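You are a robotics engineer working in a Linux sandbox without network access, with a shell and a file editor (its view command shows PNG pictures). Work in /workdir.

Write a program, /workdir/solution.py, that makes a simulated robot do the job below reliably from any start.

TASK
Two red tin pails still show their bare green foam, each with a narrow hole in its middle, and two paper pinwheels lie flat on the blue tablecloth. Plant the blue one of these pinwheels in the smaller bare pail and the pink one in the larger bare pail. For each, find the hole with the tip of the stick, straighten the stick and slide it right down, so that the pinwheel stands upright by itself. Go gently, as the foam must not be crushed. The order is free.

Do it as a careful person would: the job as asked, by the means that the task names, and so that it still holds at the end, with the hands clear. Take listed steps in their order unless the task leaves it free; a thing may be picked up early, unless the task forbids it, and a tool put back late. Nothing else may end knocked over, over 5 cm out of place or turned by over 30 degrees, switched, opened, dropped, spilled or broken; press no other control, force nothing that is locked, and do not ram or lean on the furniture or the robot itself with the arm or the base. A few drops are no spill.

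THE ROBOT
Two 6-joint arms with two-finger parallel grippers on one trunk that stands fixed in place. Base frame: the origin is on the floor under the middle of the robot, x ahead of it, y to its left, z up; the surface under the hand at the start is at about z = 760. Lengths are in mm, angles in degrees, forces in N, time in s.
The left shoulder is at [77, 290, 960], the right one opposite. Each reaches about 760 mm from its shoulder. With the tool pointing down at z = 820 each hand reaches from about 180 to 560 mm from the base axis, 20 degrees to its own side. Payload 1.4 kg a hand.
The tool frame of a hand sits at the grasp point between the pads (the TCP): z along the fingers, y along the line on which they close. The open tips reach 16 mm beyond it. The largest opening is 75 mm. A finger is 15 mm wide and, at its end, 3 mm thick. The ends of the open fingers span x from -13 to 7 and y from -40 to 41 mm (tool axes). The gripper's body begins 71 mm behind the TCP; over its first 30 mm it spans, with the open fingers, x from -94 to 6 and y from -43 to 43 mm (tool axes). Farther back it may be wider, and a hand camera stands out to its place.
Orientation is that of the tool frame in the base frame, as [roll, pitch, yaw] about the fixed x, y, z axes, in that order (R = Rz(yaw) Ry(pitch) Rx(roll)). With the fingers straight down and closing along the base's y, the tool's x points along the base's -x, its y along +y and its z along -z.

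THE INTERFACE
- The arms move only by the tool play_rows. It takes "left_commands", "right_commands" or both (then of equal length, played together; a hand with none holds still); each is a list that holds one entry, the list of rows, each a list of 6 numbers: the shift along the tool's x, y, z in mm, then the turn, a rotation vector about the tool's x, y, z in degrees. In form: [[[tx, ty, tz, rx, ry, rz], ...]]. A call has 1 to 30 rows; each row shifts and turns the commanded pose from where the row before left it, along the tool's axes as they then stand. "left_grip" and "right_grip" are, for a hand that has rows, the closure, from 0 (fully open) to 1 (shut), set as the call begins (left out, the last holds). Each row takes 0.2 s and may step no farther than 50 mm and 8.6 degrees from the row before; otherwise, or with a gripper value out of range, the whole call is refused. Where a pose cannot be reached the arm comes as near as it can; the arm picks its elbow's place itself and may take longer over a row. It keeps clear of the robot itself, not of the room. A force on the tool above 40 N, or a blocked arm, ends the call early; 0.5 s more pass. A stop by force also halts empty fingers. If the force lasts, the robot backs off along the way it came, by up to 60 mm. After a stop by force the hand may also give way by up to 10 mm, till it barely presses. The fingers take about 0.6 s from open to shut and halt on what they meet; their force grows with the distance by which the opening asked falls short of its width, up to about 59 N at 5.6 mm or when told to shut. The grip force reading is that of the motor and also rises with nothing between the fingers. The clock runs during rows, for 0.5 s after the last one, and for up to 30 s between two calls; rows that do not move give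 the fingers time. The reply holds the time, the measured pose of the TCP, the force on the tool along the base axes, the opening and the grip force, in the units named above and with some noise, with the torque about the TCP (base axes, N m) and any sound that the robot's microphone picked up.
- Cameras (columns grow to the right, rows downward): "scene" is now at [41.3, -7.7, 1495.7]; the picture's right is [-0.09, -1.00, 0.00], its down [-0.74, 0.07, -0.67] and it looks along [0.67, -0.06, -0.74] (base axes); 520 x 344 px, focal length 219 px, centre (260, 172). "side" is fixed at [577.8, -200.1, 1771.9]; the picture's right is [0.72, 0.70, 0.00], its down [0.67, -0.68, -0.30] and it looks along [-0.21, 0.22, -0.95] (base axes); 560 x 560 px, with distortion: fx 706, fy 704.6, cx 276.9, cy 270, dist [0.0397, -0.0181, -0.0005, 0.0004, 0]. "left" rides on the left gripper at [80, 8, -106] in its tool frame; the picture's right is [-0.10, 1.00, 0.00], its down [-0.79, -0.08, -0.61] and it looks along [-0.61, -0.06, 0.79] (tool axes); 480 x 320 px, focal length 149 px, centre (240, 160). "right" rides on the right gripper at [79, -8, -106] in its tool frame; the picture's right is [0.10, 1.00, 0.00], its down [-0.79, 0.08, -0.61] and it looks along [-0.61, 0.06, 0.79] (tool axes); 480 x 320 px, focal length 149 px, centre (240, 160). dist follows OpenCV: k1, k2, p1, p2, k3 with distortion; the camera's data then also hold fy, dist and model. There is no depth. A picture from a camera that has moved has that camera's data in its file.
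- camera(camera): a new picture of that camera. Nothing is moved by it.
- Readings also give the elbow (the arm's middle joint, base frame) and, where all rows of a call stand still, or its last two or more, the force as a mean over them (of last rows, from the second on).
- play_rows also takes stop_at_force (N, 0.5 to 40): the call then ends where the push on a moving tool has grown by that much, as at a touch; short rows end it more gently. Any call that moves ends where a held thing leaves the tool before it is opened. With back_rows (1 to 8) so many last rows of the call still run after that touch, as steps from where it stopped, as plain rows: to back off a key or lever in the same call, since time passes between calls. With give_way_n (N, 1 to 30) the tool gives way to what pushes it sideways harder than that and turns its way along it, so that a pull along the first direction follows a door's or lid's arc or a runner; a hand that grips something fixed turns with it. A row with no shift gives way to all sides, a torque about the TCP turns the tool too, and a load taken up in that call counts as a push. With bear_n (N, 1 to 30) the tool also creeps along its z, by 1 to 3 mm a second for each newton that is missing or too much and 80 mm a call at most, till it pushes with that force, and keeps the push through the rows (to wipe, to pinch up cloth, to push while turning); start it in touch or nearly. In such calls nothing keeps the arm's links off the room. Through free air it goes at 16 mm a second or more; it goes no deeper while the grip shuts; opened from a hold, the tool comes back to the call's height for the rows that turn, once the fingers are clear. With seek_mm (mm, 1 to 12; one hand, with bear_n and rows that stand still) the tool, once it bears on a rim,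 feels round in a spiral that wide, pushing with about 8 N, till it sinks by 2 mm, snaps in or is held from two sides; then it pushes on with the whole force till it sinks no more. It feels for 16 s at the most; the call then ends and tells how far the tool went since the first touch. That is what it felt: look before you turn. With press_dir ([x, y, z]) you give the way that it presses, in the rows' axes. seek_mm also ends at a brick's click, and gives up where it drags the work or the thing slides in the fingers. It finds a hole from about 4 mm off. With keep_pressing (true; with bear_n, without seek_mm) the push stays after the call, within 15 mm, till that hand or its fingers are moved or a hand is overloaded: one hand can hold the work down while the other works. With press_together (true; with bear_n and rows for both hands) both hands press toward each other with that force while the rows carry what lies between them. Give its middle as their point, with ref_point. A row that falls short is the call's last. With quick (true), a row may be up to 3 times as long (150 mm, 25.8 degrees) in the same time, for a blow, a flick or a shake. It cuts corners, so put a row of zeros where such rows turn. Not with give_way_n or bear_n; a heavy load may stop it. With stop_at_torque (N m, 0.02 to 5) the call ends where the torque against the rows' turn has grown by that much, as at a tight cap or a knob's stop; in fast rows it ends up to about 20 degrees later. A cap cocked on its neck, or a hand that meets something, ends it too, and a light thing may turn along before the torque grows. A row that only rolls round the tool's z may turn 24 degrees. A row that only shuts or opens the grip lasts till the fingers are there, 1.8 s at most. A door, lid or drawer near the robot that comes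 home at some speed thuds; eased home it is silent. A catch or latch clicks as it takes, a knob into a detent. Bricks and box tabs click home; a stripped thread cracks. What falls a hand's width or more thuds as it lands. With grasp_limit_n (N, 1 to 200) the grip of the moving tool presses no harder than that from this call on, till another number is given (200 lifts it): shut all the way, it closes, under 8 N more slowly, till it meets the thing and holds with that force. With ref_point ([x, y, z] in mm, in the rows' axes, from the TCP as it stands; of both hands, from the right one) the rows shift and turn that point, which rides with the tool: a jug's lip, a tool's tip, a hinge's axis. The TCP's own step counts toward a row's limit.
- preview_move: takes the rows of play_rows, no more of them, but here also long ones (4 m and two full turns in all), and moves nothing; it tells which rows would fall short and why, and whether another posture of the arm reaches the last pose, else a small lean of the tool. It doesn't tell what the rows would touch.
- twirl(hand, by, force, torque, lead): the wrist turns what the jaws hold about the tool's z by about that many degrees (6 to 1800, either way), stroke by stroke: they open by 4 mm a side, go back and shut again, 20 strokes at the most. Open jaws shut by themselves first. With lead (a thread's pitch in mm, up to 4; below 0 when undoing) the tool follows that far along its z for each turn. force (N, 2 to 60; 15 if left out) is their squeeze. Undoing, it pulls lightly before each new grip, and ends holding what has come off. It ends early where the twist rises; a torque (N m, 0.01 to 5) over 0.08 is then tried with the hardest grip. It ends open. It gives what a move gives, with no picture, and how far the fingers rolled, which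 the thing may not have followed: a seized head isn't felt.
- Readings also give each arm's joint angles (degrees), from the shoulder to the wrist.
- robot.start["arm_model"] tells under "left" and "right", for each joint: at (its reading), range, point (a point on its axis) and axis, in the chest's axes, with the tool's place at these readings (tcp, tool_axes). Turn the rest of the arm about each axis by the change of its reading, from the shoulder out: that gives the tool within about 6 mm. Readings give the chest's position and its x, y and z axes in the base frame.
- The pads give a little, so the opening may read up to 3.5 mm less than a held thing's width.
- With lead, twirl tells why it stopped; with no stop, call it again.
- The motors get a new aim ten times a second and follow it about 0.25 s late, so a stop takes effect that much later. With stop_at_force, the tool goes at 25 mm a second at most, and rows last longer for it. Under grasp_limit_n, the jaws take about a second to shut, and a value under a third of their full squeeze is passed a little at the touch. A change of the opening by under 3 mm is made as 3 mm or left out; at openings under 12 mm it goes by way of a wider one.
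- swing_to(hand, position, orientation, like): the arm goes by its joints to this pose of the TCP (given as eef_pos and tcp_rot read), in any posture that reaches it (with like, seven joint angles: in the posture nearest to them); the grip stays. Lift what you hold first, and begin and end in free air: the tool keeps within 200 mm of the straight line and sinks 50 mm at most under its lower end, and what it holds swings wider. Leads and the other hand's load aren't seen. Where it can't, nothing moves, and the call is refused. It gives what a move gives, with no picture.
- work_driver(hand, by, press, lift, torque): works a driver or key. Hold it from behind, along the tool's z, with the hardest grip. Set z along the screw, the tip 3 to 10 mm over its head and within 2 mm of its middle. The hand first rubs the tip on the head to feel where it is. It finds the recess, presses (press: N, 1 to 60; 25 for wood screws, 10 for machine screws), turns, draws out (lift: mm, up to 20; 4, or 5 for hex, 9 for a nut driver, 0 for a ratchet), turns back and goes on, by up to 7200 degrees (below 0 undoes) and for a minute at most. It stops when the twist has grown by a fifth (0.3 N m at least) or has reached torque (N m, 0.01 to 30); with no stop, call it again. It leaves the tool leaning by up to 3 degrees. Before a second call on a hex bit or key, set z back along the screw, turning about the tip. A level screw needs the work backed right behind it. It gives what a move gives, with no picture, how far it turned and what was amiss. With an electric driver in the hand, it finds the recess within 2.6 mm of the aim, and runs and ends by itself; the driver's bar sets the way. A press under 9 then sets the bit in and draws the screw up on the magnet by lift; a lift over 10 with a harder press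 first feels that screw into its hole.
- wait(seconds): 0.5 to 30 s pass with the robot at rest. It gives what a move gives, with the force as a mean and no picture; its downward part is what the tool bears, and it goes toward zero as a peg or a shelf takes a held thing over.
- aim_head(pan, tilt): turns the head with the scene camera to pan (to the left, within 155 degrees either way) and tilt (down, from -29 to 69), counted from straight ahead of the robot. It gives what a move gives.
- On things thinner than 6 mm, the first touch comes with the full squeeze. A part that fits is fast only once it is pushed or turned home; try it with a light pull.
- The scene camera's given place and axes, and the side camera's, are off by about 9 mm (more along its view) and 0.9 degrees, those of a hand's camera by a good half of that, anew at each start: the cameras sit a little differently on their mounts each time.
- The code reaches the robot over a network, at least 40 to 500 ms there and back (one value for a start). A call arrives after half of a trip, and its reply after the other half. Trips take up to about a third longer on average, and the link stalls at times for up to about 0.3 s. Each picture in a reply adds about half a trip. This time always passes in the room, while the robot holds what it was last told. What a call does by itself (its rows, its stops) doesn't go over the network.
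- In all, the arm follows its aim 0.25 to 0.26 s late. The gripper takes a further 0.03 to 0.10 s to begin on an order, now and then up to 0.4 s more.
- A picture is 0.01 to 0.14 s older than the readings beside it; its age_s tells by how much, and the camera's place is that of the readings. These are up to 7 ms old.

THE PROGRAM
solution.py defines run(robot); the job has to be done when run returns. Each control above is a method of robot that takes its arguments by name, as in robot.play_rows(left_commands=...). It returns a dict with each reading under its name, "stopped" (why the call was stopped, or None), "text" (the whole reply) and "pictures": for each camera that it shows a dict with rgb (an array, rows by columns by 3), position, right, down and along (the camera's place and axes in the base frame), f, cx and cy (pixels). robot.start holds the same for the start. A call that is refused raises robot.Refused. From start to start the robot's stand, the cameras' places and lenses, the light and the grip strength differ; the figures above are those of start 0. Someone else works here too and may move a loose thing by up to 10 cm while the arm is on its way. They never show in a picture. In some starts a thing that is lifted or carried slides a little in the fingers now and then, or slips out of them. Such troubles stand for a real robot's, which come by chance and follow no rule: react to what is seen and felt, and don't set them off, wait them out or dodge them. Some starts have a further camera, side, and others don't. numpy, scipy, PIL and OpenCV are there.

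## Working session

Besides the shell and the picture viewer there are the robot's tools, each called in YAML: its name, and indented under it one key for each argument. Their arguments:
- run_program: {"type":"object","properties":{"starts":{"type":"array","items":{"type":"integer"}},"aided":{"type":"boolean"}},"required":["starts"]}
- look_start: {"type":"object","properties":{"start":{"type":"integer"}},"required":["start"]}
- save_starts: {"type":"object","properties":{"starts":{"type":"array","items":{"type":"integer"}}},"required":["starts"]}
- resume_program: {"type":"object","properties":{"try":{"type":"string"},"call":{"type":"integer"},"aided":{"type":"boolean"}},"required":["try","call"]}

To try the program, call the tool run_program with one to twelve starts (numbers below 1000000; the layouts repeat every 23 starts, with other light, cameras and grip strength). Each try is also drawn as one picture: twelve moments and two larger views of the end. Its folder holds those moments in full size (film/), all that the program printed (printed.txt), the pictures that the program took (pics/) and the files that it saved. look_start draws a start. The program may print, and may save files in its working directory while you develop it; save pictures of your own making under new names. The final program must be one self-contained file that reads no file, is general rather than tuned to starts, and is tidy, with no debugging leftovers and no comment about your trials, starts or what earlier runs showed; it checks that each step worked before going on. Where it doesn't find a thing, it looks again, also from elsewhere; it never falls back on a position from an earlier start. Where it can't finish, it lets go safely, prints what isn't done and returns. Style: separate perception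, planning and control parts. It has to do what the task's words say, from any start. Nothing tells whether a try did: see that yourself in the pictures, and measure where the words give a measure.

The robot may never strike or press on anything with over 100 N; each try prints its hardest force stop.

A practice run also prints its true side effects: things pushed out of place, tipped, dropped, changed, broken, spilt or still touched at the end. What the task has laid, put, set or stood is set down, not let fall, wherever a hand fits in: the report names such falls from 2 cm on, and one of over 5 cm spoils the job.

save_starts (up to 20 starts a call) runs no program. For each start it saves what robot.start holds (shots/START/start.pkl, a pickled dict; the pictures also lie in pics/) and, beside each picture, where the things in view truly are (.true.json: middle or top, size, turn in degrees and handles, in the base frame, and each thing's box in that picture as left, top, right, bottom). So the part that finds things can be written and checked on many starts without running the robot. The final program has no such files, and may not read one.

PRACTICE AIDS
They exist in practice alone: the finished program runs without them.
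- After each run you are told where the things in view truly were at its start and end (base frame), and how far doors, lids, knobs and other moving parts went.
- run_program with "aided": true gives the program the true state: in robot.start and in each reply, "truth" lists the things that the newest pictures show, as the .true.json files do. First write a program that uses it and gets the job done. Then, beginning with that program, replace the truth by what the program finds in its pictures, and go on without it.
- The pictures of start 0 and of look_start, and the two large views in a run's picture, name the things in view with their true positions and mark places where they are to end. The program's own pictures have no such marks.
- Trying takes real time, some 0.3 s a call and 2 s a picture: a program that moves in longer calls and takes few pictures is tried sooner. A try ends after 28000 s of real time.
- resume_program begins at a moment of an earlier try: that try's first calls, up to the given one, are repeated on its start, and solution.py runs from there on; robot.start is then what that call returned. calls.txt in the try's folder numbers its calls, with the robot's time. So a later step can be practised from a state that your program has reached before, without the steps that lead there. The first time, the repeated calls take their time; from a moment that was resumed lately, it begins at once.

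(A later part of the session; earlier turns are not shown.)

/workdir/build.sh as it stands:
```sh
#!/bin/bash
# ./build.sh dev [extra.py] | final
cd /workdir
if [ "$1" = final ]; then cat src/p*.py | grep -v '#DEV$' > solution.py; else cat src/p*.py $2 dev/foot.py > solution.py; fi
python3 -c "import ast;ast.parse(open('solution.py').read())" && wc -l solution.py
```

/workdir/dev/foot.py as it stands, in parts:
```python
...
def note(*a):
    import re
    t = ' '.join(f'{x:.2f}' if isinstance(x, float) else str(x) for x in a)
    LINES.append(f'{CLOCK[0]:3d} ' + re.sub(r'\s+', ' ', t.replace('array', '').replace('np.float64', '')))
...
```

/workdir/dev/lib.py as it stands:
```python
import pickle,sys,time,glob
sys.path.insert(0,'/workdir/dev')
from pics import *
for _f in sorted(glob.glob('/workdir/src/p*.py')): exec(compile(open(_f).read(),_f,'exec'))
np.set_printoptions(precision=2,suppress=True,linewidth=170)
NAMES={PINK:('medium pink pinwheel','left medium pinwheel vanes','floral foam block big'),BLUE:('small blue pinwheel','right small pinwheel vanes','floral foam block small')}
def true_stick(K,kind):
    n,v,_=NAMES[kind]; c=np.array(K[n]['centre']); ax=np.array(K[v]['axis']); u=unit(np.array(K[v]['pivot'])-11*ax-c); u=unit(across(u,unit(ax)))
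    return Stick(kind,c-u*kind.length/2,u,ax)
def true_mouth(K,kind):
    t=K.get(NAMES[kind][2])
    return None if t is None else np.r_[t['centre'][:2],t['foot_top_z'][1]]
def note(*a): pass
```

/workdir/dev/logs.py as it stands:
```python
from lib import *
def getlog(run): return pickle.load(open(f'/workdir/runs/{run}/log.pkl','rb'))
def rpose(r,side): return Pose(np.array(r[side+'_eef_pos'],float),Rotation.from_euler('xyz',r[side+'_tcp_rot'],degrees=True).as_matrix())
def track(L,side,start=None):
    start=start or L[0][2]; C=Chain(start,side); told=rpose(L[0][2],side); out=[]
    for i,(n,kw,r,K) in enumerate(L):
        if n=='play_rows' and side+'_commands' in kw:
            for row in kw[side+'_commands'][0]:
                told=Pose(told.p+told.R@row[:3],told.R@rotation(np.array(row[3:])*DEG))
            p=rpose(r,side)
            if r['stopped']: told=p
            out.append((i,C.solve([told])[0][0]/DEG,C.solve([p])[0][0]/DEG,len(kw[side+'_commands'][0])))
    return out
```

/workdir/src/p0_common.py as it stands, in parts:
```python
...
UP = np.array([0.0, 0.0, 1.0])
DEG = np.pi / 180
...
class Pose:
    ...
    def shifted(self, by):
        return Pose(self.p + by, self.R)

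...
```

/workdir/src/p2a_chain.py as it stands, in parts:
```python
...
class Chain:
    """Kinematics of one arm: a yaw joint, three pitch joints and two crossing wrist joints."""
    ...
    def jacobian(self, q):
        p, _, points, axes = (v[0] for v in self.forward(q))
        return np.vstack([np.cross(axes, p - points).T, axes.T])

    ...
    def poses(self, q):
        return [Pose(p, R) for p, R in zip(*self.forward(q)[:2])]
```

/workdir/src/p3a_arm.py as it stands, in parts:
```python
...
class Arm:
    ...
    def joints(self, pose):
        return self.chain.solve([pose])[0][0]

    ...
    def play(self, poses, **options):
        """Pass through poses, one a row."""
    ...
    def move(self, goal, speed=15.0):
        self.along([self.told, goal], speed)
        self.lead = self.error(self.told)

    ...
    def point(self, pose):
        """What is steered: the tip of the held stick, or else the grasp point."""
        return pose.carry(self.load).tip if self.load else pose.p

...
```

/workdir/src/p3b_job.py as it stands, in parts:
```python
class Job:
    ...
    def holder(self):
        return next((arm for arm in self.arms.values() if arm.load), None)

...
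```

resume_program:
  try: "016_start0"
  call: 51
  aided: false

```text
start 0: the program ran to its end; ended at 524 s after 327 calls; force stops 0; side effects: pinwheel c is still touched; picture: runs/017_start0/film.png
truly, at the start (base frame, mm): small blue pinwheel middle [382.0, -240.0, 793.0], turned 5.0 degrees; small right foam hole top [550.0, -175.0, 785.0], turned -90.0 degrees; medium pink pinwheel middle [435.0, 251.0, 797.0], turned -172.0 degrees; floral foam block middle [530.0, 90.0, 818.0], turned -88.0 degrees; medium tin pail middle [530.0, 90.0, 831.0], turned -90.0 degrees; right small pinwheel vanes middle [393.0, -372.0, 790.0], turned to 7.3 degrees (shut 0.0, open 360.0); floral foam block middle [550.0, -175.0, 810.0], turned -90.0 degrees; small tin pail middle [550.0, -175.0, 823.0], turned -90.0 degrees; left medium pail handle middle [578.0, 90.0, 828.0], turned to -0.0 degrees (shut 0.0, open 276.0); left medium pinwheel vanes middle [415.0, 392.0, 793.0], turned to 9.2 degrees (shut 0.0, open 360.0); right small pail handle middle [591.0, -175.0, 827.0], turned to -0.0 degrees (shut 0.0, open 266.0)
truly, at the end (base frame, mm): small blue pinwheel middle [382.0, -240.0, 793.0], turned 5.0 degrees; small right foam hole top [550.0, -175.0, 785.0], turned -90.0 degrees; medium pink pinwheel middle [532.0, 91.0, 1054.0], turned 50.0 degrees; floral foam block middle [530.0, 90.0, 818.0], turned -89.0 degrees; left medium pail handle middle [576.0, 91.0, 828.0], turned to -0.0 degrees (shut 0.0, open 276.0); medium tin pail middle [528.0, 91.0, 831.0], turned -90.0 degrees; left medium pinwheel vanes middle [554.0, 73.0, 1194.0], turned to 7.1 degrees (shut 0.0, open 360.0); floral foam block middle [550.0, -175.0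, 810.0], turned -90.0 degrees; small tin pail middle [550.0, -175.0, 823.0], turned -90.0 degrees; right small pail handle middle [591.0, -175.0, 827.0], turned to -0.0 degrees (shut 0.0, open 266.0); striped menu card middle [694.0, 356.0, 802.0], turned -55.0 degrees; right small pinwheel vanes middle [393.0, -372.0, 790.0], turned to 7.3 degrees (shut 0.0, open 360.0); marshmallow pop middle [923.0, 16.0, 868.0], turned -91.0 degrees; marshmallow pop middle [923.0, -8.0, 873.0], turned -90.0 degrees; marshmallow pop middle [923.0, -31.0, 874.0], turned -90.0 degrees; marshmallow pop middle [923.0, -53.0, 868.0], turned -89.0 degrees
truly, parts that move: right small pinwheel vanes turns from 0 (shut) to 360 (open) degrees: 7.3 at the start, 7.3 to 7.3 on the way, 7.3 at the end; left medium pail handle turns from 0 (shut) to 276 (open) degrees: -0 at the start, -0 to -0 on the way, -0 at the end; left medium pinwheel vanes turns from 0 (shut) to 360 (open) degrees: 9.2 at the start, 7.1 to 9.2 on the way, 7.1 at the end; right small pail handle turns from 0 (shut) to 266 (open) degrees: -0 at the start, -0 to -0 on the way, -0 at the end
```

```bash
cd /workdir && grep -E 'ENTER|sight' runs/017_start0/notes.txt | sed 's/T \[.*//' | cut -c1-100; awk '$1>=88 && $1<=132' runs/017_start0/notes.txt | grep -v ' two ' | sed 's/T \[.*//; s/steer left//' | cut -c1-135
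```

```text
 53 sight [-5.05 5.66 23.81] [ 0.13 -0.6 ] 
 60 sight [ 1.68 0.02 13.49] [0.17 0.27] 
 67 sight [-0.09 -0.77 7.51] [-0.38 0.14] 
 90 ENTER 0 False [-3.56 1.03 1.8 ] [-0.7 -0.2 2.2]
 92 sight [ 2.46 -1.93 -0.11] [-1.44 0.78] 
 98 sight [-2.01 1.06 25.69] [ 0.59 -0.57] 
105 sight [ 0.48 -0.49 13.2 ] [-0.57 0.44] 
112 sight [-2.42 0.99 5.55] [-0.12 0.12] 
134 ENTER 1 False [-2.45 0.3 2.06] [-3.1 0.4 2. ]
136 sight [ 2.73 -0.22 -0.23] [-1.29 0.21] 
142 sight [ 2.59 -2.36 24.94] [ 0.18 -0.4 ] 
147 sight [-0.33 -1.56 14.97] [0. 0.31] 
157 sight [-1.11 1.35 5.3 ] [-0.59 0. ] 
178 ENTER 2 False [-2.01 0.02 2. ] [-2.6 0.5 0.3]
180 sight [2.07 0.85 0.35] [-0.75 0.33] 
185 sight [-1.09 1.19 24.74] [ 0.44 -0.25] 
197 sight [ 0.66 0.91 12.86] [-0.44 0.33] 
205 sight [-0.94 0.92 3.27] [0.35 0.08] 
224 ENTER 3 False [-3.9 0.17 2.17] [-5.7 1.2 1.9]
226 sight [ 2.78 -0.94 0.15] [-1.42 0.23] 
232 sight [-4.63 0.3 29.18] [ 0.21 -0.37] 
247 sight [ 0.38 -0.38 13.35] [0.15 0.36] 
255 sight [0.17 1.15 4.7 ] [-0.09 -0.02] 
273 ENTER 4 False [-3.16 0.76 1.74] [-3.7 0.6 1.7]
275 sight [ 3.38 -0.29 0.51] [-1.26 0.47] 
281 sight [-0.22 0.39 27.28] [ 0.14 -0.16] 
296 sight [ 3.14 0.95 12.24] [0. 0.82] 
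299 sight [-1.86 0.98 5.73] [-0.21 -0.2 ] 
322 ENTER 5 False [-2.58 0.31 3.22] [-2.4 0. 2.2]
324 sight [ 2.84 -1.92 0.08] [-1.28 0.78] 
330 sight [-0.18 0.35 29.31] [ 0.16 -0.04] 
346 sight [ 2.8 1.01 12.77] [0.01 0.73] 
351 sight [-1.92 -0.45 5.98] [-0.34 -0.24] 
372 ENTER 6 False [-3. 0.05 2.48] [-3.7 0.9 0.7]
374 sight [ 1.54 -2.42 0.08] [-1.2 0.4] 
 88  [540.38 89.88 871.23] [-3.29 1.37 -5.7 ] [0.63 1.35 0.14] [-10. 5.1 -12.65] [ 5.8 -1. 2.8]
 89  [540.48 90.08 870.73] [-3.39 1.17 -5.2 ] [0.63 1.35 0.14] [-10. 5.68 -13.85] [-3.9 0.3 1.5]
 90  [540.65 90.22 870.73] [-3.56 1.03 -5.2 ] [0.6 1.39 0.15] [-10. 6.2 -15.05] [-0.7 -0.2 2.2]
 90 ENTER 0 False [-3.56 1.03 1.8 ] [-0.7 -0.2 2.2]
 92 sight [ 2.46 -1.93 -0.11] [-1.44 0.78] 
 93  [524.1 97.15 872.98] [13.16 -6.07 27.07] [-0.98 -3.26 -0.21] [-0.79 1.95 -1.3 ] [ 2.4 -1.9 -2.4]
 94  [531.24 94.31 886.47] [ 6.02 -3.23 13.58] [-0.74 -1.82 -0.04] [ 3.42 -0.32 8.21] [ 2.9 -0.7 -2.5]
 95  [535.64 92.73 895.9 ] [ 1.62 -1.66 4.15] [-0.31 -0.62 -0.05] [ 4.56 -1.47 11.11] [ 2.9 -0.5 -1.1]
 96  [536.77 92.35 898.02] [ 0.49 -1.27 2.03] [-0.26 -0.33 -0.2 ] [ 4.9 -2.36 12.53] [-4.5 0.8 -3.4]
 98 sight [-2.01 1.06 25.69] [ 0.59 -0.57] 
 99  [541.29 91.32 894.34] [-3.79 1.49 -7.88] [0.18 1.12 0.05] [ 3.01 -1.62 10.19] [ 3. -0.3 -0.3]
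100  [540.16 91.91 892.23] [-2.65 0.9 -5.77] [ 0.13 1. -0.07] [ 1.68 -1.17 8.69] [ 4.7 -1.4 1.6]
101  [538.92 93.4 888.3 ] [-1.41 -0.58 -1.84] [ 0.15 0.76 -0.22] [ 0.97 -1.46 7.19] [-1.3 -0.4 -0.9]
102  [538.43 92.48 887.8 ] [-0.93 0.34 -1.34] [ 0.15 0.76 -0.02] [ 0.51 -1.29 5.69] [ 3.7 -0.7 0.6]
103  [537.55 92.33 886.38] [-0.05 0.48 0.08] [ 0.23 0.61 -0.16] [ 0.49 -1.05 4.19] [ 0.8 0.2 -0.8]
105 sight [ 0.48 -0.49 13.2 ] [-0.57 0.44] 
106  [538.45 91.34 885.39] [-0.94 1. -6.42] [0.44 0.77 0.04] [ 0.02 -0.56 4.7 ] [-0.1 0.1 0.2]
107  [537.52 91.82 884.18] [-0.01 0.52 -5.21] [0.4 0.65 0.02] [ 0.01 -0.3 3.2 ] [2.1 0.1 0.9]
108  [537.52 92.03 883.18] [-0.01 0.3 -4.21] [ 0.39 0.65 -0.08] [ 0.01 -0.15 1.7 ] [2. 0.3 1.5]
109  [537.69 92.37 882.88] [-0.18 -0.03 -3.91] [ 0.37 0.68 -0.07] [-0.08 -0.16 0.2 ] [ 4.7 -0.9 1.7]
110  [534.2 92.61 879.04] [ 3.31 -0.28 -0.06] [ 0.01 -0.09 0.02] [ 1.57 -0.3 -1.3 ] [-7.1 1.8 -1.8]
112 sight [-2.42 0.99 5.55] [-0.12 0.12] 
113  [535.52 91.5 875.29] [ 1.99 -1.04 -9.93] [ 0.04 -0.14 -0.04] [ 2.57 -0.82 9.98] [ 1.5 0.3 -0.5]
114  [535.52 91. 875.19] [ 1.99 -0.54 -9.83] [ 0.04 -0.14 -0.04] [ 3.57 -1.09 8.78] [-4.4 1.6 -0.3]
115  [535.55 90.78 872.87] [ 1.97 -0.32 -7.51] [ 0.05 -0.34 0.02] [ 4.55 -1.25 7.58] [-3.8 1.4 -0.2]
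116  [536.18 90.49 872.07] [ 1.33 -0.03 -6.7 ] [-0.01 -0.43 0. ] [ 5.22 -1.26 6.38] [-4.4 0.7 -0.1]
117  [537.12 90.72 872.07] [ 0.4 -0.26 -6.71] [ 0.02 -0.3 0.03] [ 5.42 -1.39 5.18] [-2.5 0.8 0.1]
118  [538.69 90.38 871.99] [-1.17 0.08 -6.63] [ 0.1 -0.05 -0.03] [ 4.83 -1.36 3.98] [-6.5 2.2 0.7]
119  [539.42 89.91 872.1 ] [-1.91 0.55 -6.74] [ 0.14 0.08 -0.01] [ 3.88 -1.08 2.78] [-5. 1.9 0. ]
120  [540.2 89.81 872.52] [-2.68 0.65 -7.16] [0.14 0.28 0.03] [ 2.54 -0.75 1.58] [-0.3 1.2 1.9]
121  [541.45 89.16 872.07] [-3.94 1.3 -6.7 ] [0.33 0.75 0. ] [ 0.57 -0.1 0.38] [ 2.2 -0.1 1.1]
122  [542.11 89. 871.19] [-4.6 1.46 -5.83] [0.42 1. 0.04] [-1.73 0.63 -0.82] [3.6 0.3 3. ]
123  [542.43 88.93 871.35] [-4.91 1.53 -5.98] [0.51 1.45 0.02] [-4.18 1.39 -2.02] [ 3.8 -0.5 2.6]
124  [542.46 89.14 871.36] [-4.94 1.32 -6. ] [0.56 1.57 0.04] [-6.65 2.06 -3.22] [ 5.1 -1.4 2.5]
125  [542.1 88.81 871.07] [-4.58 1.65 -5.71] [0.52 1.65 0.06] [-8.94 2.88 -4.42] [ 5.4 -0.4 1.7]
126  [541.97 89.15 871. ] [-4.45 1.31 -5.64] [0.44 1.8 0.1 ] [-10. 3.54 -5.62] [ 3.3 -0.8 0.5]
127  [541.91 89.3 870.99] [-4.39 1.16 -5.63] [0.46 1.76 0.19] [-10. 4.12 -6.82] [ 2. -0.7 1.1]
128  [541.64 90.32 871.06] [-4.13 0.14 -5.7 ] [0.45 1.56 0.15] [-10. 4.19 -8.02] [-0.9 -0.1 0. ]
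129  [541.54 90.22 870.96] [-4.03 0.24 -5.6 ] [0.45 1.56 0.15] [-10. 4.31 -9.22] [ 0.3 -0.4 1.8]
130  [541.12 90.21 870.85] [-3.6 0.25 -5.49] [0.4 1.44 0.13] [-10. 4.43 -10.42] [-3.5 0.8 0.6]
131  [539.99 90.53 870.94] [-2.48 -0.07 -5.57] [0.16 1.26 0.33] [-10. 4.4 -11.62] [-0.8 1.6 1.3]
132  [540.03 91.11 870.71] [-2.51 -0.65 -5.35] [0.07 1.01 0.19] [-10. 4.07 -12.82] [-3.9 0.3 1.8]
```

```bash
cd /workdir/dev && cat > t11.py <<'E'
from logs import *
L=getlog(sys.argv[1]); side=sys.argv[2]; a,b=int(sys.argv[3]),int(sys.argv[4])
T=track(L,side); prev=None
np.set_printoptions(precision=2,suppress=True,linewidth=200,formatter={'float':lambda x:f'{x:5.2f}'})
C=Chain(L[0][2],side)
for i,qc,qm,n in T:
    if a<=i<=b:
        if prev is not None: print(i,n,'lag',qc-qm,'moved',qm-prev[1],'cmd',qc-prev[0])
        else: print(qm); J=C.jacobian(qm*DEG); p=C.poses(qm*DEG)[0]; tip=p.R@[90,0,48]; print((J[:3]+np.cross(J[3:].T,tip).T)*DEG)
        prev=(qc,qm)
E
python3 t11.py 017_start0 left 95 125; python3 t11.py 016_start0 left 329 350
```

```text
[14.15 19.92 95.09 10.64 51.66 -24.08]
[[-3.70 -1.04 -5.24 -4.41  2.10 -1.99]
 [-8.25  0.26  1.32  1.11  3.11 -1.23]
 [-0.00 -8.56 -6.99 -2.67 -0.92 -0.00]]
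96 1 lag [ 0.11 -0.80 -0.77 -0.24 -0.07  0.09] moved [ 0.06 -0.15 -0.08 -0.15  0.18  0.13] cmd [ 0.05 -0.21 -0.02 -0.32 -0.04  0.12]
99 14 lag [-0.01 -0.24  0.21 -0.57 -0.11  0.15] moved [-0.03  0.04  2.39 -4.43 -0.24  0.26] cmd [-0.15  0.60  3.37 -4.76 -0.28  0.32]
100 2 lag [-0.05 -0.33  0.12 -0.26 -0.25  0.08] moved [-0.01 -0.09  0.54 -0.35  0.10  0.07] cmd [-0.04 -0.17  0.44 -0.04 -0.04 -0.00]
101 2 lag [ 0.08 -0.39 -0.37  0.32 -0.25 -0.00] moved [-0.16  0.02  0.79 -0.62 -0.05  0.07] cmd [-0.03 -0.05  0.30 -0.04 -0.05 -0.01]
102 2 lag [ 0.04 -0.35 -0.29  0.29 -0.16  0.09] moved [ 0.09  0.04  0.05 -0.04 -0.09 -0.08] cmd [ 0.05  0.09  0.14 -0.08 -0.00  0.01]
103 2 lag [ 0.01 -0.21 -0.56  0.60 -0.24 -0.15] moved [ 0.02 -0.04  0.39 -0.37  0.07  0.24] cmd [-0.01  0.10  0.11 -0.06 -0.02 -0.00]
106 6 lag [ 0.07  0.10  0.14 -0.06  0.04 -0.18] moved [ 0.07  0.02  0.26 -0.46  0.05 -0.03] cmd [ 0.13  0.33  0.96 -1.12  0.33 -0.06]
107 2 lag [ 0.07  0.24 -0.03  0.04  0.05 -0.23] moved [-0.02 -0.05  0.26 -0.07  0.00 -0.01] cmd [-0.02  0.10  0.08  0.03  0.01 -0.06]
108 2 lag [ 0.06  0.41 -0.28  0.33 -0.01 -0.35] moved [-0.00  0.01  0.23 -0.28  0.08  0.07] cmd [-0.01  0.18 -0.02  0.01  0.02 -0.05]
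109 2 lag [ 0.10  0.60 -0.36  0.41  0.02 -0.34] moved [-0.04  0.01  0.05 -0.05 -0.02 -0.07] cmd [-0.00  0.20 -0.04  0.02  0.01 -0.06]
110 2 lag [-0.03  0.61 -0.43 -0.28 -0.09 -0.25] moved [ 0.15  0.18  0.04  0.70  0.14 -0.13] cmd [ 0.02  0.19 -0.03  0.01  0.03 -0.03]
113 3 lag [ 0.09  0.61 -0.75 -0.02 -0.01 -0.25] moved [-0.00  0.44 -0.16 -0.02  0.04  0.01] cmd [ 0.12  0.43 -0.47  0.24  0.12  0.01]
114 2 lag [ 0.06  0.86 -0.84 -0.18 -0.03 -0.29] moved [ 0.07  0.03 -0.01 -0.05  0.06  0.05] cmd [ 0.04  0.28 -0.10 -0.21  0.03  0.01]
115 2 lag [ 0.09  0.80 -0.90 -0.26  0.07 -0.32] moved [-0.02  0.34 -0.02 -0.12 -0.09  0.01] cmd [ 0.01  0.27 -0.09 -0.20  0.01 -0.02]
116 2 lag [ 0.05  0.76 -0.65 -0.63  0.03 -0.34] moved [ 0.04  0.27 -0.26  0.10  0.06 -0.00] cmd [ 0.00  0.23 -0.01 -0.27  0.02 -0.02]
117 2 lag [ 0.11  0.83 -0.49 -0.83  0.11 -0.30] moved [-0.07  0.08 -0.04 -0.14 -0.08 -0.06] cmd [-0.01  0.15  0.13 -0.34  0.00 -0.03]
118 2 lag [ 0.13  0.79 -0.33 -0.71  0.10 -0.36] moved [-0.00  0.11  0.05 -0.47  0.04  0.05] cmd [ 0.02  0.08  0.21 -0.34  0.03 -0.00]
119 2 lag [ 0.13  0.68  0.04 -0.82  0.13 -0.38] moved [ 0.03  0.07 -0.03 -0.18  0.00  0.01] cmd [ 0.02 -0.04  0.34 -0.30  0.03 -0.01]
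120 2 lag [ 0.13  0.57  0.45 -0.94  0.14 -0.32] moved [ 0.01 -0.00  0.00 -0.14  0.00 -0.08] cmd [ 0.01 -0.11  0.41 -0.27  0.02 -0.02]
121 2 lag [ 0.13  0.48  0.33 -0.11  0.17 -0.42] moved [ 0.01 -0.07  0.58 -1.08 -0.00  0.10] cmd [ 0.01 -0.16  0.47 -0.24  0.02 -0.00]
122 3 lag [ 0.14  0.24  0.44  0.45  0.25 -0.43] moved [-0.02  0.02  0.37 -0.64 -0.06 -0.02] cmd [-0.00 -0.22  0.48 -0.08  0.01 -0.03]
123 3 lag [ 0.13  0.27  0.26  1.29  0.23 -0.47] moved [ 0.01 -0.29  0.67 -0.84  0.04  0.00] cmd [-0.00 -0.26  0.49 -0.00  0.03 -0.03]
124 3 lag [ 0.17  0.15  0.42  1.70  0.31 -0.47] moved [-0.04 -0.09  0.22 -0.24 -0.06 -0.03] cmd [-0.00 -0.22  0.38  0.16  0.02 -0.03]
125 3 lag [ 0.10  0.03  0.56  2.07  0.26 -0.46] moved [ 0.08 -0.08  0.20 -0.17  0.08 -0.02] cmd [ 0.01 -0.20  0.33  0.21  0.04 -0.01]
[13.78 21.86 100.14  3.76 50.02 -25.13]
[[-3.72 -1.58 -5.73 -4.39  2.13 -2.02]
 [-8.25  0.39  1.41  1.08  3.09 -1.17]
 [-0.00 -8.55 -6.83 -2.65 -0.96 -0.01]]
330 2 lag [ 0.05  0.44  0.26 -0.38 -0.06  0.23] moved [ 0.04 -0.00  0.60 -0.92  0.06  0.14] cmd [ 0.04  0.27  0.38 -0.53  0.08 -0.01]
331 2 lag [ 0.04  0.42  0.39 -0.56 -0.12  0.29] moved [-0.01  0.30  0.40 -0.58  0.03 -0.09] cmd [-0.02  0.28  0.53 -0.77 -0.02 -0.03]
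332 3 lag [ 0.10  0.42  0.27 -0.28 -0.12  0.22] moved [-0.07  0.33  0.73 -1.20 -0.01  0.06] cmd [-0.01  0.34  0.60 -0.92 -0.01 -0.01]
333 3 lag [ 0.01  0.30  0.20 -0.20 -0.15  0.21] moved [ 0.11  0.43  0.66 -0.96  0.03  0.01] cmd [ 0.02  0.31  0.60 -0.88  0.01  0.00]
334 2 lag [ 0.00  0.29  0.32 -0.15 -0.14  0.20] moved [-0.01  0.34  0.36 -0.82 -0.04 -0.01] cmd [-0.03  0.33  0.48 -0.77 -0.03 -0.03]
335 3 lag [ 0.04  0.25  0.51 -0.47 -0.04  0.25] moved [-0.06  0.34  0.38 -0.50 -0.12 -0.08] cmd [-0.02  0.30  0.57 -0.82 -0.02 -0.02]
336 3 lag [ 0.02  0.27  0.39 -0.29 -0.14  0.20] moved [ 0.01  0.33  0.62 -1.02  0.10  0.05] cmd [-0.01  0.35  0.50 -0.84 -0.00 -0.01]
337 2 lag [ 0.02  0.21  0.35 -0.05 -0.12  0.15] moved [ 0.00  0.41  0.51 -1.05 -0.03  0.04] cmd [-0.00  0.35  0.47 -0.80 -0.01 -0.01]
338 2 lag [ 0.04  0.27  0.27 -0.13 -0.15  0.23] moved [-0.03  0.27  0.57 -0.71  0.02 -0.10] cmd [-0.01  0.32  0.49 -0.78 -0.01 -0.02]
339 2 lag [ 0.04  0.39  0.28 -0.07 -0.20  0.12] moved [ 0.01  0.27  0.39 -0.84  0.06  0.12] cmd [ 0.01  0.39  0.40 -0.77  0.00  0.01]
340 3 lag [ 0.07  0.19  0.28 -0.03 -0.13  0.20] moved [-0.02  0.60  0.44 -0.85 -0.08 -0.09] cmd [ 0.01  0.40  0.45 -0.82 -0.01 -0.01]
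341 2 lag [ 0.05  0.31  0.26 -0.10 -0.16  0.18] moved [ 0.04  0.27  0.40 -0.68  0.03  0.03] cmd [ 0.01  0.38  0.37 -0.75  0.01  0.00]
342 2 lag [ 0.00  0.31  0.17  0.03 -0.20  0.13] moved [ 0.04  0.43  0.44 -0.89  0.04  0.03] cmd [-0.00  0.43  0.35 -0.77 -0.01 -0.01]
343 2 lag [ 0.07  0.33  0.22  0.12 -0.20  0.07] moved [-0.08  0.42  0.28 -0.84 -0.02  0.05] cmd [-0.02  0.44  0.33 -0.74 -0.02 -0.02]
344 2 lag [ 0.06  0.23  0.29 -0.09  0.01  0.27] moved [ 0.02  0.51  0.33 -0.58 -0.20 -0.21] cmd [ 0.02  0.41  0.41 -0.80  0.00 -0.01]
345 2 lag [ 0.10  0.15  0.54 -0.60 -0.12  0.29] moved [-0.05  0.53  0.06 -0.24  0.13 -0.03] cmd [-0.01  0.45  0.31 -0.74  0.00 -0.00]
346 2 lag [ 0.07  0.17  0.53 -0.55 -0.03  0.27] moved [ 0.07  0.45  0.29 -0.84 -0.07  0.05] cmd [ 0.03  0.47  0.28 -0.79  0.02  0.03]
347 2 lag [ 0.10  0.21  0.61 -0.71  0.01  0.25] moved [-0.04  0.43  0.22 -0.63 -0.04  0.01] cmd [-0.01  0.47  0.30 -0.78 -0.00 -0.01]
348 2 lag [ 0.07  0.08  0.74 -0.76  0.08  0.31] moved [ 0.02  0.62  0.18 -0.77 -0.06 -0.06] cmd [-0.00  0.49  0.31 -0.82  0.01 -0.00]
349 2 lag [ 0.11  0.22  0.62 -0.66  0.07  0.27] moved [-0.05  0.31  0.46 -0.92  0.01  0.03] cmd [-0.02  0.45  0.34 -0.81  0.00 -0.01]
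```

```bash
cd /workdir/dev && cat > t12.py <<'E'
from logs import *
L=getlog(sys.argv[1]); side=sys.argv[2]; a,b=int(sys.argv[3]),int(sys.argv[4])
T=track(L,side); prev=None
np.set_printoptions(precision=2,suppress=True,linewidth=200,formatter={'float':lambda x:f'{x:5.2f}'})
C=Chain(L[0][2],side); A=[]
for i,qc,qm,n in T:
    r=L[i][2]; J=C.jacobian(qm*DEG); tau=-(J[:3].T@np.array(r[side+'_force'])/1000+J[3:].T@np.array(r[side+'_moment']))
    qr=np.array(r[side+'_joint angles'])[C.moving]
    if prev is not None and a<=i<=b:
        A.append(np.r_[qc-qm,tau,qm-prev])
        if len(sys.argv)>5 and i<=int(sys.argv[5]): print(i,n,'lag',(qc-qm)[1:4],'tau',tau[1:4],'moved',(qm-prev)[1:4],'read',qr[1:4],(qr-qm)[1:4])
    prev=qm
A=np.array(A)
for j in range(6):
    k=np.polyfit(A[:,j],A[:,6+j],1); res=A[:,6+j]-np.polyval(k,A[:,j])
    up=A[:,12+j]>0.25; dn=A[:,12+j]<-0.25
    print(j+1,'kp',k,'res',res.std().round(3),'in deg',(res.std()/k[0]).round(2),'tau up',A[up,6+j].mean().round(2),A[up,6+j].std().round(2),'dn',A[dn,6+j].mean().round(2),A[dn,6+j].std().round(2))
E
python3 t12.py 017_start0 left 95 374 125 2>/dev/null
```

```text
95 4 lag [-0.74 -0.83 -0.07] tau [-0.76  0.07  0.19] moved [-0.54 -0.61 -0.20] read [19.80 95.20 10.50] [-0.12  0.11 -0.14]
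96 1 lag [-0.80 -0.77 -0.24] tau [-1.45 -2.28 -1.21] moved [-0.15 -0.08 -0.15] read [19.80 95.00 10.60] [ 0.03 -0.00  0.10]
99 14 lag [-0.24  0.21 -0.57] tau [-0.29  0.47  0.37] moved [ 0.04  2.39 -4.43] read [19.70 97.50  6.00] [-0.11  0.11 -0.06]
100 2 lag [-0.33  0.12 -0.26] tau [ 0.52  1.59  0.90] moved [-0.09  0.54 -0.35] read [19.70 98.00  5.70] [-0.02  0.07 -0.01]
101 2 lag [-0.39 -0.37  0.32] tau [-0.34 -0.55 -0.25] moved [ 0.02  0.79 -0.62] read [19.70 98.70  5.20] [-0.04 -0.02  0.11]
102 2 lag [-0.35 -0.29  0.29] tau [ 0.16  1.04  0.65] moved [ 0.04  0.05 -0.04] read [19.70 98.90  5.00] [-0.08  0.13 -0.05]
103 2 lag [-0.21 -0.56  0.60] tau [-0.36 -0.11  0.04] moved [-0.04  0.39 -0.37] read [19.70 99.10  4.70] [-0.04 -0.05  0.03]
106 6 lag [ 0.10  0.14 -0.06] tau [ 0.12  0.08  0.03] moved [ 0.02  0.26 -0.46] read [19.70 99.50  4.20] [-0.06  0.09 -0.02]
107 2 lag [ 0.24 -0.03  0.04] tau [ 0.35  0.77  0.41] moved [-0.05  0.26 -0.07] read [19.70 99.70  4.10] [-0.01  0.03 -0.05]
108 2 lag [ 0.41 -0.28  0.33] tau [ 0.62  0.95  0.46] moved [ 0.01  0.23 -0.28] read [19.70 99.90  4.00] [-0.03  0.00  0.13]
109 2 lag [ 0.60 -0.36  0.41] tau [ 0.59  1.63  0.88] moved [ 0.01  0.05 -0.05] read [19.70 100.00  3.80] [-0.04  0.05 -0.01]
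110 2 lag [ 0.61 -0.43 -0.28] tau [-0.63 -2.29 -1.34] moved [ 0.18  0.04  0.70] read [19.90 100.00  4.40] [-0.02  0.01 -0.11]
113 3 lag [ 0.61 -0.75 -0.02] tau [-0.28  0.11  0.13] moved [ 0.44 -0.16 -0.02] read [20.30 99.80  4.40] [-0.05 -0.02 -0.09]
114 2 lag [ 0.86 -0.84 -0.18] tau [-0.07 -1.20 -0.79] moved [ 0.03 -0.01 -0.05] read [20.40 99.80  4.40] [ 0.02 -0.02 -0.04]
115 2 lag [ 0.80 -0.90 -0.26] tau [-0.05 -1.03 -0.68] moved [ 0.34 -0.02 -0.12] read [20.70 99.80  4.40] [-0.02  0.01  0.08]
116 2 lag [ 0.76 -0.65 -0.63] tau [ 0.00 -1.08 -0.73] moved [ 0.27 -0.26  0.10] read [21.00 99.60  4.40] [ 0.01  0.07 -0.02]
117 2 lag [ 0.83 -0.49 -0.83] tau [ 0.09 -0.56 -0.39] moved [ 0.08 -0.04 -0.14] read [21.00 99.60  4.20] [-0.07  0.11 -0.08]
118 2 lag [ 0.79 -0.33 -0.71] tau [ 0.40 -1.35 -1.02] moved [ 0.11  0.05 -0.47] read [21.20 99.60  3.90] [ 0.02  0.05  0.09]
119 2 lag [ 0.68  0.04 -0.82] tau [ 0.06 -1.25 -0.85] moved [ 0.07 -0.03 -0.18] read [21.20 99.60  3.60] [-0.05  0.08 -0.03]
120 2 lag [ 0.57  0.45 -0.94] tau [ 0.87  0.54  0.13] moved [-0.00  0.00 -0.14] read [21.20 99.60  3.40] [-0.05  0.08 -0.09]
121 2 lag [ 0.48  0.33 -0.11] tau [ 0.41  0.84  0.41] moved [-0.07  0.58 -1.08] read [21.20 100.00  2.50] [ 0.02 -0.10  0.09]
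122 3 lag [ 0.24  0.44  0.45] tau [ 1.26  1.81  0.83] moved [ 0.02  0.37 -0.64] read [21.20 100.50  1.80] [ 0.01  0.03  0.03]
123 3 lag [ 0.27  0.26  1.29] tau [ 1.05  1.75  0.82] moved [-0.29  0.67 -0.84] read [20.90 101.20  0.90] [-0.01  0.06 -0.03]
124 3 lag [ 0.15  0.42  1.70] tau [ 1.00  2.07  1.06] moved [-0.09  0.22 -0.24] read [20.80 101.50  0.60] [-0.02  0.14 -0.09]
125 3 lag [ 0.03  0.56  2.07] tau [ 0.73  1.88  1.05] moved [-0.08  0.20 -0.17] read [20.70 101.50  0.60] [-0.04 -0.06  0.08]
1 kp [ 0.74 -0.15] res 0.44 in deg 0.6 tau up 0.96 0.31 dn nan nan
2 kp [ 0.67  0.15] res 0.549 in deg 0.82 tau up 0.01 0.37 dn -0.77 0.69
3 kp [ 1.23 -0.01] res 0.767 in deg 0.62 tau up 0.92 0.68 dn -0.65 0.72
4 kp [ 0.05  0.10] res 0.524 in deg 11.09 tau up -0.27 0.39 dn 0.33 0.45
5 kp [ 0.04  0.00] res 0.244 in deg 5.65 tau up -0.14 0.23 dn -0.01 0.2
6 kp [ 0.00 -0.01] res 0.088 in deg 23.25 tau up 0.01 0.1 dn 0.01 0.06
```

```bash
cd /workdir && cat > dev/x1.py <<'E'

REPLAY=('016_start0',51)
def experiment(job):
    h = job.holder()
    h.move(h.told.shifted(25*UP), speed=4)
    q = h.joints(h.told)
    def go(dq, rows=2, tag=''):
        nonlocal q
        before = h.q; pb = h.point(h.pose)
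        qs = q + np.outer(np.arange(1, rows+1)/rows, dq) * DEG; q = qs[-1]
        h.play(h.chain.poses(qs))
        note(tag, 'lag', (q-h.q)/DEG, 'mv', (h.q-before)/DEG, 'tip', h.point(h.pose)-pb)
    for k in range(4): go(np.zeros(6), tag='0')
    for j, s, n in ((1, .2, 12), (1, -.2, 12), (2, .15, 12), (2, -.15, 12), (3, .2, 10), (3, -.2, 10), (0, .06, 10), (0, -.06, 10)):
        for k in range(n): go(np.eye(6)[j]*s, tag=f'j{j+1}{s:+}')
    for k in range(3): go(np.zeros(6), tag='0')
E
./build.sh dev dev/x1.py
```

```text
1370 solution.py
```

resume_program:
  try: "016_start0"
  call: 51

```text
start 0: the program ran to its end; ended at 241 s after 96 calls; force stops 0; side effects: pinwheel c is still touched; picture: runs/018_start0/film.png
truly, at the start (base frame, mm): small blue pinwheel middle [382.0, -240.0, 793.0], turned 5.0 degrees; small right foam hole top [550.0, -175.0, 785.0], turned -90.0 degrees; medium pink pinwheel middle [435.0, 251.0, 797.0], turned -172.0 degrees; floral foam block middle [530.0, 90.0, 818.0], turned -88.0 degrees; medium tin pail middle [530.0, 90.0, 831.0], turned -90.0 degrees; right small pinwheel vanes middle [393.0, -372.0, 790.0], turned to 7.3 degrees (shut 0.0, open 360.0); floral foam block middle [550.0, -175.0, 810.0], turned -90.0 degrees; small tin pail middle [550.0, -175.0, 823.0], turned -90.0 degrees; left medium pail handle middle [578.0, 90.0, 828.0], turned to -0.0 degrees (shut 0.0, open 276.0); left medium pinwheel vanes middle [415.0, 392.0, 793.0], turned to 9.2 degrees (shut 0.0, open 360.0); right small pail handle middle [591.0, -175.0, 827.0], turned to -0.0 degrees (shut 0.0, open 266.0)
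truly, at the end (base frame, mm): small blue pinwheel middle [382.0, -240.0, 793.0], turned 5.0 degrees; small right foam hole top [550.0, -175.0, 785.0], turned -90.0 degrees; medium pink pinwheel middle [526.0, 91.0, 1067.0], turned 49.0 degrees; floral foam block middle [530.0, 90.0, 818.0], turned -88.0 degrees; left medium pail handle middle [578.0, 90.0, 828.0], turned to -0.0 degrees (shut 0.0, open 276.0); medium tin pail middle [530.0, 90.0, 831.0], turned -90.0 degrees; left medium pinwheel vanes middle [551.0, 71.0, 1206.0], turned to 7.7 degrees (shut 0.0, open 360.0); floral foam block middle [550.0, -175.0, 810.0], turned -90.0 degrees; small tin pail middle [550.0, -175.0, 823.0], turned -90.0 degrees; right small pail handle middle [591.0, -175.0, 827.0], turned to -0.0 degrees (shut 0.0, open 266.0); striped menu card middle [694.0, 356.0, 802.0], turned -55.0 degrees; right small pinwheel vanes middle [393.0, -372.0, 790.0], turned to 7.3 degrees (shut 0.0, open 360.0); marshmallow pop middle [923.0, 16.0, 868.0], turned -91.0 degrees; marshmallow pop middle [923.0, -8.0, 873.0], turned -90.0 degrees; marshmallow pop middle [923.0, -31.0, 874.0], turned -90.0 degrees; marshmallow pop middle [923.0, -53.0, 868.0], turned -89.0 degrees
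truly, parts that move: right small pinwheel vanes turns from 0 (shut) to 360 (open) degrees: 7.3 at the start, 7.3 to 7.3 on the way, 7.3 at the end; left medium pail handle turns from 0 (shut) to 276 (open) degrees: -0 at the start, -0 to -0 on the way, -0 at the end; left medium pinwheel vanes turns from 0 (shut) to 360 (open) degrees: 9.2 at the start, 7.7 to 9.2 on the way, 7.7 at the end; right small pail handle turns from 0 (shut) to 266 (open) degrees: -0 at the start, -0 to -0 on the way, -0 at the end
```

```bash
cd /workdir && awk '$1>51' runs/018_start0/notes.txt | python3 -c "
import sys,re
for l in sys.stdin:
    v=[float(x) for x in re.findall(r'-?\d+\.\d*',l.split('lag')[1])]
    print(l.split('lag')[0][4:].ljust(8),' '.join(f'{x:5.2f}' for x in v[:6]),'|',' '.join(f'{x:5.2f}' if abs(x)>0.095 else '    .' for x in v[6:12]),'|',' '.join(f'{x:4.1f}' for x in v[12:]))
"
```

```text
0         0.21 -0.35 -0.73  0.26  0.11  0.35 |     .     .     .     .     .     . |  0.0 -0.1  0.1
0         0.21 -0.37 -0.68  0.23  0.11  0.35 |     .     .     .     .     .     . |  0.1  0.0  0.1
0         0.18 -0.31 -0.73  0.29 -0.00  0.30 |     .     .     .     .  0.11     . |  0.1  0.1  0.2
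0         0.17 -0.31 -0.71  0.27 -0.01  0.29 |     .     .     .     .     .     . |  0.0 -0.1  0.1
j2+0.2    0.15 -0.12 -0.75  0.32 -0.02  0.28 |     .     .     .     .     .     . |  0.0 -0.1 -0.2
j2+0.2    0.15  0.09 -0.37 -0.37  0.03  0.24 |     .     . -0.37  0.69     .     . | -1.4  0.0  0.9
j2+0.2    0.13  0.23 -0.29 -0.44  0.10  0.30 |     .     .     .     .     .     . |  0.0 -0.3  0.0
j2+0.2    0.12  0.40 -0.27 -0.42  0.09  0.29 |     .     .     .     .     .     . |  0.1 -0.1 -0.1
j2+0.2    0.12  0.33 -0.16 -0.50  0.04  0.31 |     .  0.28 -0.12     .     .     . |  0.1  0.2 -1.8
j2+0.2    0.11  0.35 -0.18 -0.42  0.01  0.28 |     .  0.18     .     .     .     . |  0.1 -0.0 -1.5
j2+0.2    0.18  0.49 -0.20 -0.33 -0.02  0.30 |     .     .     .     .     .     . |  0.7  0.7 -0.4
j2+0.2    0.09  0.46 -0.17 -0.14 -0.00  0.27 |     .  0.22     . -0.19     .     . |  0.3 -1.1 -1.2
j2+0.2    0.16  0.35 -0.13 -0.22  0.10  0.32 |     .  0.31     .     . -0.11     . | -0.2  0.4 -2.4
j2+0.2    0.13  0.40 -0.07 -0.22  0.05  0.32 |     .  0.16     .     .     .     . |  0.1 -0.1 -1.0
j2+0.2    0.11  0.23 -0.24 -0.06 -0.01  0.20 |     .  0.36  0.17 -0.16     .  0.12 | -0.7  0.0 -3.9
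j2+0.2    0.08  0.26 -0.00 -0.33  0.09  0.35 |     .  0.17 -0.24  0.27 -0.10 -0.15 | -0.1 -0.4 -0.4
j2-0.2    0.13  0.19 -0.22 -0.04  0.01  0.22 |     . -0.13  0.22 -0.28     .  0.14 |  0.3  0.5  0.2
j2-0.2    0.10 -0.04  0.12 -0.38  0.05  0.31 |     .     . -0.34  0.34     . -0.10 |  0.2 -0.3  1.3
j2-0.2    0.10 -0.20  0.08 -0.27  0.08  0.29 |     .     .     . -0.12     .     . |  0.3 -0.2  0.4
j2-0.2    0.08 -0.43  0.22 -0.36  0.06  0.27 |     .     . -0.14     .     .     . |  0.2 -0.2  0.4
j2-0.2    0.08 -0.65  0.37 -0.67  0.13  0.33 |     .     . -0.15  0.32     .     . | -0.6  0.1  0.2
j2-0.2    0.14 -0.80  0.31 -0.21  0.07  0.28 |     .     .     . -0.46     .     . |  2.0  0.1  1.1
j2-0.2    0.18 -0.96  0.25 -0.23  0.11  0.27 |     .     .     .     .     .     . | -0.3  0.2 -0.0
j2-0.2    0.13 -0.99  0.27 -0.08  0.02  0.23 |     . -0.16     . -0.15     .     . |  0.8 -0.4  1.8
j2-0.2    0.14 -1.08  0.32 -0.12  0.06  0.22 |     . -0.11     .     .     .     . |  0.1 -0.1  1.2
j2-0.2    0.15 -1.07  0.33 -0.10  0.10  0.25 |     . -0.21     .     .     .     . |  0.4 -0.1  2.0
j2-0.2    0.22 -0.99  0.16  0.06  0.13  0.22 |     . -0.28  0.17 -0.16     .     . |  0.2  0.4  1.6
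j2-0.2    0.14 -0.82  0.07  0.00 -0.01  0.14 |     . -0.37     .     .  0.13     . | -0.6 -0.2  2.2
j3+0.15   0.04 -0.80  0.01 -0.37 -0.01  0.20 |     .     .  0.20  0.37     .     . | -2.9 -0.0 -2.2
j3+0.15   0.03 -0.79  0.19 -0.41 -0.01  0.15 |     .     .     .     .     .     . | -0.2 -0.1  0.2
j3+0.15   0.09 -0.79  0.36 -0.45  0.04  0.20 |     .     .     .     .     .     . |  0.1  0.4  0.0
j3+0.15   0.06 -0.71  0.22 -0.60 -0.05  0.16 |     .     .  0.28  0.15     .     . | -2.1  0.5 -1.8
j3+0.15   0.07 -0.70  0.31 -0.49  0.08  0.18 |     .     .     . -0.11 -0.13     . |  0.0 -0.3  0.1
j3+0.15   0.04 -0.65  0.30 -0.49  0.02  0.18 |     .     .  0.16     .     .     . | -0.8  0.1 -0.7
j3+0.15   0.04 -0.63 -0.09 -0.10  0.01  0.12 |     .     .  0.55 -0.39     .     . | -1.1  0.2 -2.6
j3+0.15   0.14 -0.65  0.15 -0.22  0.12  0.06 |     .     .     .  0.12 -0.11     . | -0.1  0.4  0.2
j3+0.15   0.12 -0.64  0.27 -0.21  0.11  0.04 |     .     .     .     .     .     . | -0.1 -0.1  0.0
j3+0.15   0.04 -0.67  0.49 -0.31 -0.01  0.09 |     .     .     .  0.10  0.12     . | -0.1 -0.2 -0.2
j3+0.15   0.00 -0.65  0.37 -0.29 -0.08  0.07 |     .     .  0.27     .     .     . | -1.3  0.3 -1.7
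j3+0.15  -0.03 -0.60  0.38 -0.18 -0.11  0.04 |     .     .  0.13 -0.11     .     . | -0.3 -0.2 -0.3
j3-0.15  -0.03 -0.60  0.23 -0.18 -0.11  0.04 |     .     .     .     .     .     . |  0.0  0.0  0.0
j3-0.15  -0.04 -0.58  0.07 -0.20 -0.11  0.04 |     .     .     .     .     .     . | -0.1  0.0  0.1
j3-0.15  -0.04 -0.61 -0.00 -0.36 -0.14  0.06 |     .     .     .  0.16     .     . | -0.3  0.2 -0.2
j3-0.15   0.18 -0.59 -0.12 -0.35 -0.01  0.09 | -0.22     .     .     . -0.14     . |  0.8  1.4  0.5
j3-0.15   0.11 -0.54 -0.40 -0.11 -0.03  0.01 |     .     .  0.13 -0.24     .     . |  0.1 -0.7  0.1
j3-0.15   0.13 -0.72 -0.07 -0.35  0.08  0.12 |     .  0.18 -0.48  0.23 -0.11 -0.12 |  1.4 -0.4  1.3
j3-0.15   0.10 -0.58 -0.33 -0.20 -0.01  0.04 |     . -0.15  0.11 -0.15     .     . |  0.1 -0.2  0.8
j3-0.15   0.05 -0.52 -0.33 -0.14 -0.00 -0.00 |     .     . -0.15     .     .     . |  0.8 -0.8  1.7
j3-0.15   0.09 -0.57 -0.40 -0.18  0.03  0.02 |     .     .     .     .     .     . |  0.3  0.2  0.0
j3-0.15   0.14 -0.51 -0.22 -0.25 -0.06 -0.01 |     .     . -0.34     .     .     . |  1.7  0.3  2.6
j3-0.15   0.13 -0.56 -0.33 -0.28  0.02  0.01 |     .     .     .     .     .     . | -0.2 -0.3 -0.2
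j3-0.15   0.08 -0.53 -0.51  0.30 -0.03  0.01 |     .     .     . -0.58     .     . |  2.4 -0.8  1.5
j4+0.2    0.10 -0.55 -0.42 -0.26 -0.03  0.02 |     .     .     .  0.76     .     . | -2.9  0.9 -1.5
j4+0.2    0.07 -0.58 -0.33 -0.15  0.02  0.07 |     .     . -0.10     .     .     . | -0.1 -0.4  0.2
j4+0.2    0.04 -0.52 -0.39  0.12 -0.09  0.02 |     .     .     .     .  0.11     . |  0.1  0.1  0.1
j4+0.2    0.06 -0.49 -0.38 -0.34  0.02  0.07 |     .     .     .  0.66 -0.11     . | -2.9  0.6 -1.2
j4+0.2    0.00 -0.41 -0.45 -0.06 -0.12 -0.01 |     .     .     .     .  0.14     . | -0.0 -0.1  0.2
j4+0.2    0.01 -0.41 -0.43  0.11 -0.11 -0.00 |     .     .     .     .     .     . |  0.0  0.1  0.1
j4+0.2    0.00 -0.49 -0.19 -0.55 -0.05  0.07 |     .     . -0.24  0.86     .     . | -2.8  0.5 -1.2
j4+0.2    0.02 -0.51 -0.15 -0.39 -0.04  0.09 |     .     .     .     .     .     . |  0.1  0.1  0.1
j4+0.2    0.06 -0.51 -0.11 -0.24 -0.01  0.12 |     .     .     .     .     .     . |  0.1  0.3  0.1
j4+0.2    0.13 -0.52 -0.02 -0.71  0.06  0.15 |     .     .     .  0.66     .     . | -2.4  1.0 -1.0
j4-0.2    0.17 -0.45 -0.17 -0.09 -0.05  0.03 |     .     .  0.15 -0.82  0.11  0.12 |  3.1 -0.2  1.5
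j4-0.2    0.12 -0.46 -0.17 -0.30  0.00  0.02 |     .     .     .     .     .     . | -0.4 -0.6 -0.1
j4-0.2    0.08 -0.46 -0.22 -0.43 -0.03 -0.01 |     .     .     .     .     .     . | -0.1 -0.3 -0.2
j4-0.2    0.09 -0.46 -0.15 -0.16 -0.03  0.01 |     .     .     . -0.47     .     . |  2.6 -0.5  1.7
j4-0.2    0.09 -0.46 -0.15 -0.36 -0.03  0.01 |     .     .     .     .     .     . |  0.0  0.0  0.0
j4-0.2    0.08 -0.51 -0.07 -0.64  0.04  0.08 |     .     .     .     .     .     . |  0.0 -0.2  0.0
j4-0.2    0.07 -0.49 -0.08  0.02 -0.02  0.03 |     .     .     . -0.85     .     . |  3.8 -0.9  2.2
j4-0.2    0.10 -0.48 -0.11 -0.14 -0.07 -0.02 |     .     .     .     .     .     . |  0.2  0.4  0.0
j4-0.2    0.10 -0.51 -0.06 -0.40  0.00  0.05 |     .     .     .     .     .     . | -0.1 -0.2  0.0
j4-0.2    0.09 -0.46 -0.14 -0.14 -0.01 -0.03 |     .     .     . -0.46     .     . |  1.5 -0.5  1.0
j1+0.06   0.12 -0.45 -0.14 -0.14 -0.04 -0.05 |     .     .     .     .     .     . | -0.1 -0.2  0.1
j1+0.06   0.18 -0.45 -0.14 -0.14 -0.04 -0.05 |     .     .     .     .     .     . |  0.0  0.0  0.0
j1+0.06   0.17 -0.42 -0.16 -0.18 -0.00 -0.07 |     .     .     .     .     .     . | -0.6 -0.7  0.1
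j1+0.06   0.20 -0.47 -0.11 -0.33  0.03  0.39 |     .     .     .  0.15     . -0.45 |  0.3  0.3 -0.5
j1+0.06   0.23 -0.40 -0.14 -0.29 -0.09  0.33 |     .     .     .     .  0.11     . |  0.1  0.1  0.3
j1+0.06   0.27 -0.38 -0.15 -0.30 -0.10  0.32 |     .     .     .     .     .     . | -0.1 -0.1  0.1
j1+0.06   0.23 -0.43 -0.06 -0.39 -0.02  0.39 |  0.10     .     .     .     .     . | -0.4 -1.0  0.1
j1+0.06   0.22 -0.40 -0.10 -0.35 -0.07  0.34 |     .     .     .     .     .     . | -0.2 -0.4  0.0
j1+0.06   0.29 -0.42 -0.07 -0.36 -0.07  0.35 |     .     .     .     .     .     . |  0.1  0.0  0.0
j1+0.06   0.35 -0.41 -0.13 -0.24  0.05  0.35 |     .     .     . -0.12 -0.12     . |  0.0 -0.5  0.1
j1-0.06   0.27 -0.42 -0.13 -0.24  0.04  0.34 |     .     .     .     .     .     . |  0.0 -0.1  0.0
j1-0.06   0.26 -0.40 -0.13 -0.24  0.02  0.21 |     .     .     .     .     .  0.12 | -0.1  0.3  0.1
j1-0.06   0.20 -0.40 -0.13 -0.24  0.02  0.21 |     .     .     .     .     .     . |  0.0  0.0  0.0
j1-0.06   0.19 -0.38 -0.14 -0.22 -0.02  0.18 |     .     .     .     .     .     . |  0.2  0.5  0.1
j1-0.06   0.16 -0.41 -0.06 -0.33  0.08  0.27 |     .     .     .  0.11 -0.10     . |  0.0 -0.0  0.1
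j1-0.06   0.17 -0.37 -0.13 -0.23 -0.04  0.22 |     .     .     . -0.10  0.11     . |  0.5  0.8  0.0
j1-0.06   0.11 -0.37 -0.11 -0.25 -0.04  0.22 |     .     .     .     .     .     . |  0.0  0.0  0.1
j1-0.06   0.11 -0.39 -0.07 -0.30  0.01  0.26 |     .     .     .     .     .     . |  0.2  0.4  0.0
j1-0.06   0.06 -0.40 -0.03 -0.34  0.03  0.27 |     .     .     .     .     .     . |  0.1  0.1  0.1
j1-0.06  -0.05 -0.37 -0.09 -0.48 -0.16  0.22 |     .     .     .  0.15  0.18     . | -0.8  0.3 -0.7
0        -0.04 -0.42  0.03 -0.60 -0.07  0.30 |     .     . -0.11  0.12     .     . |  0.0 -0.1  0.2
0        -0.04 -0.43  0.07 -0.63 -0.07  0.30 |     .     .     .     .     .     . |  0.1  0.0  0.1
0        -0.04 -0.43  0.09 -0.66 -0.07  0.30 |     .     .     .     .     .     . |  0.0  0.0  0.1
```

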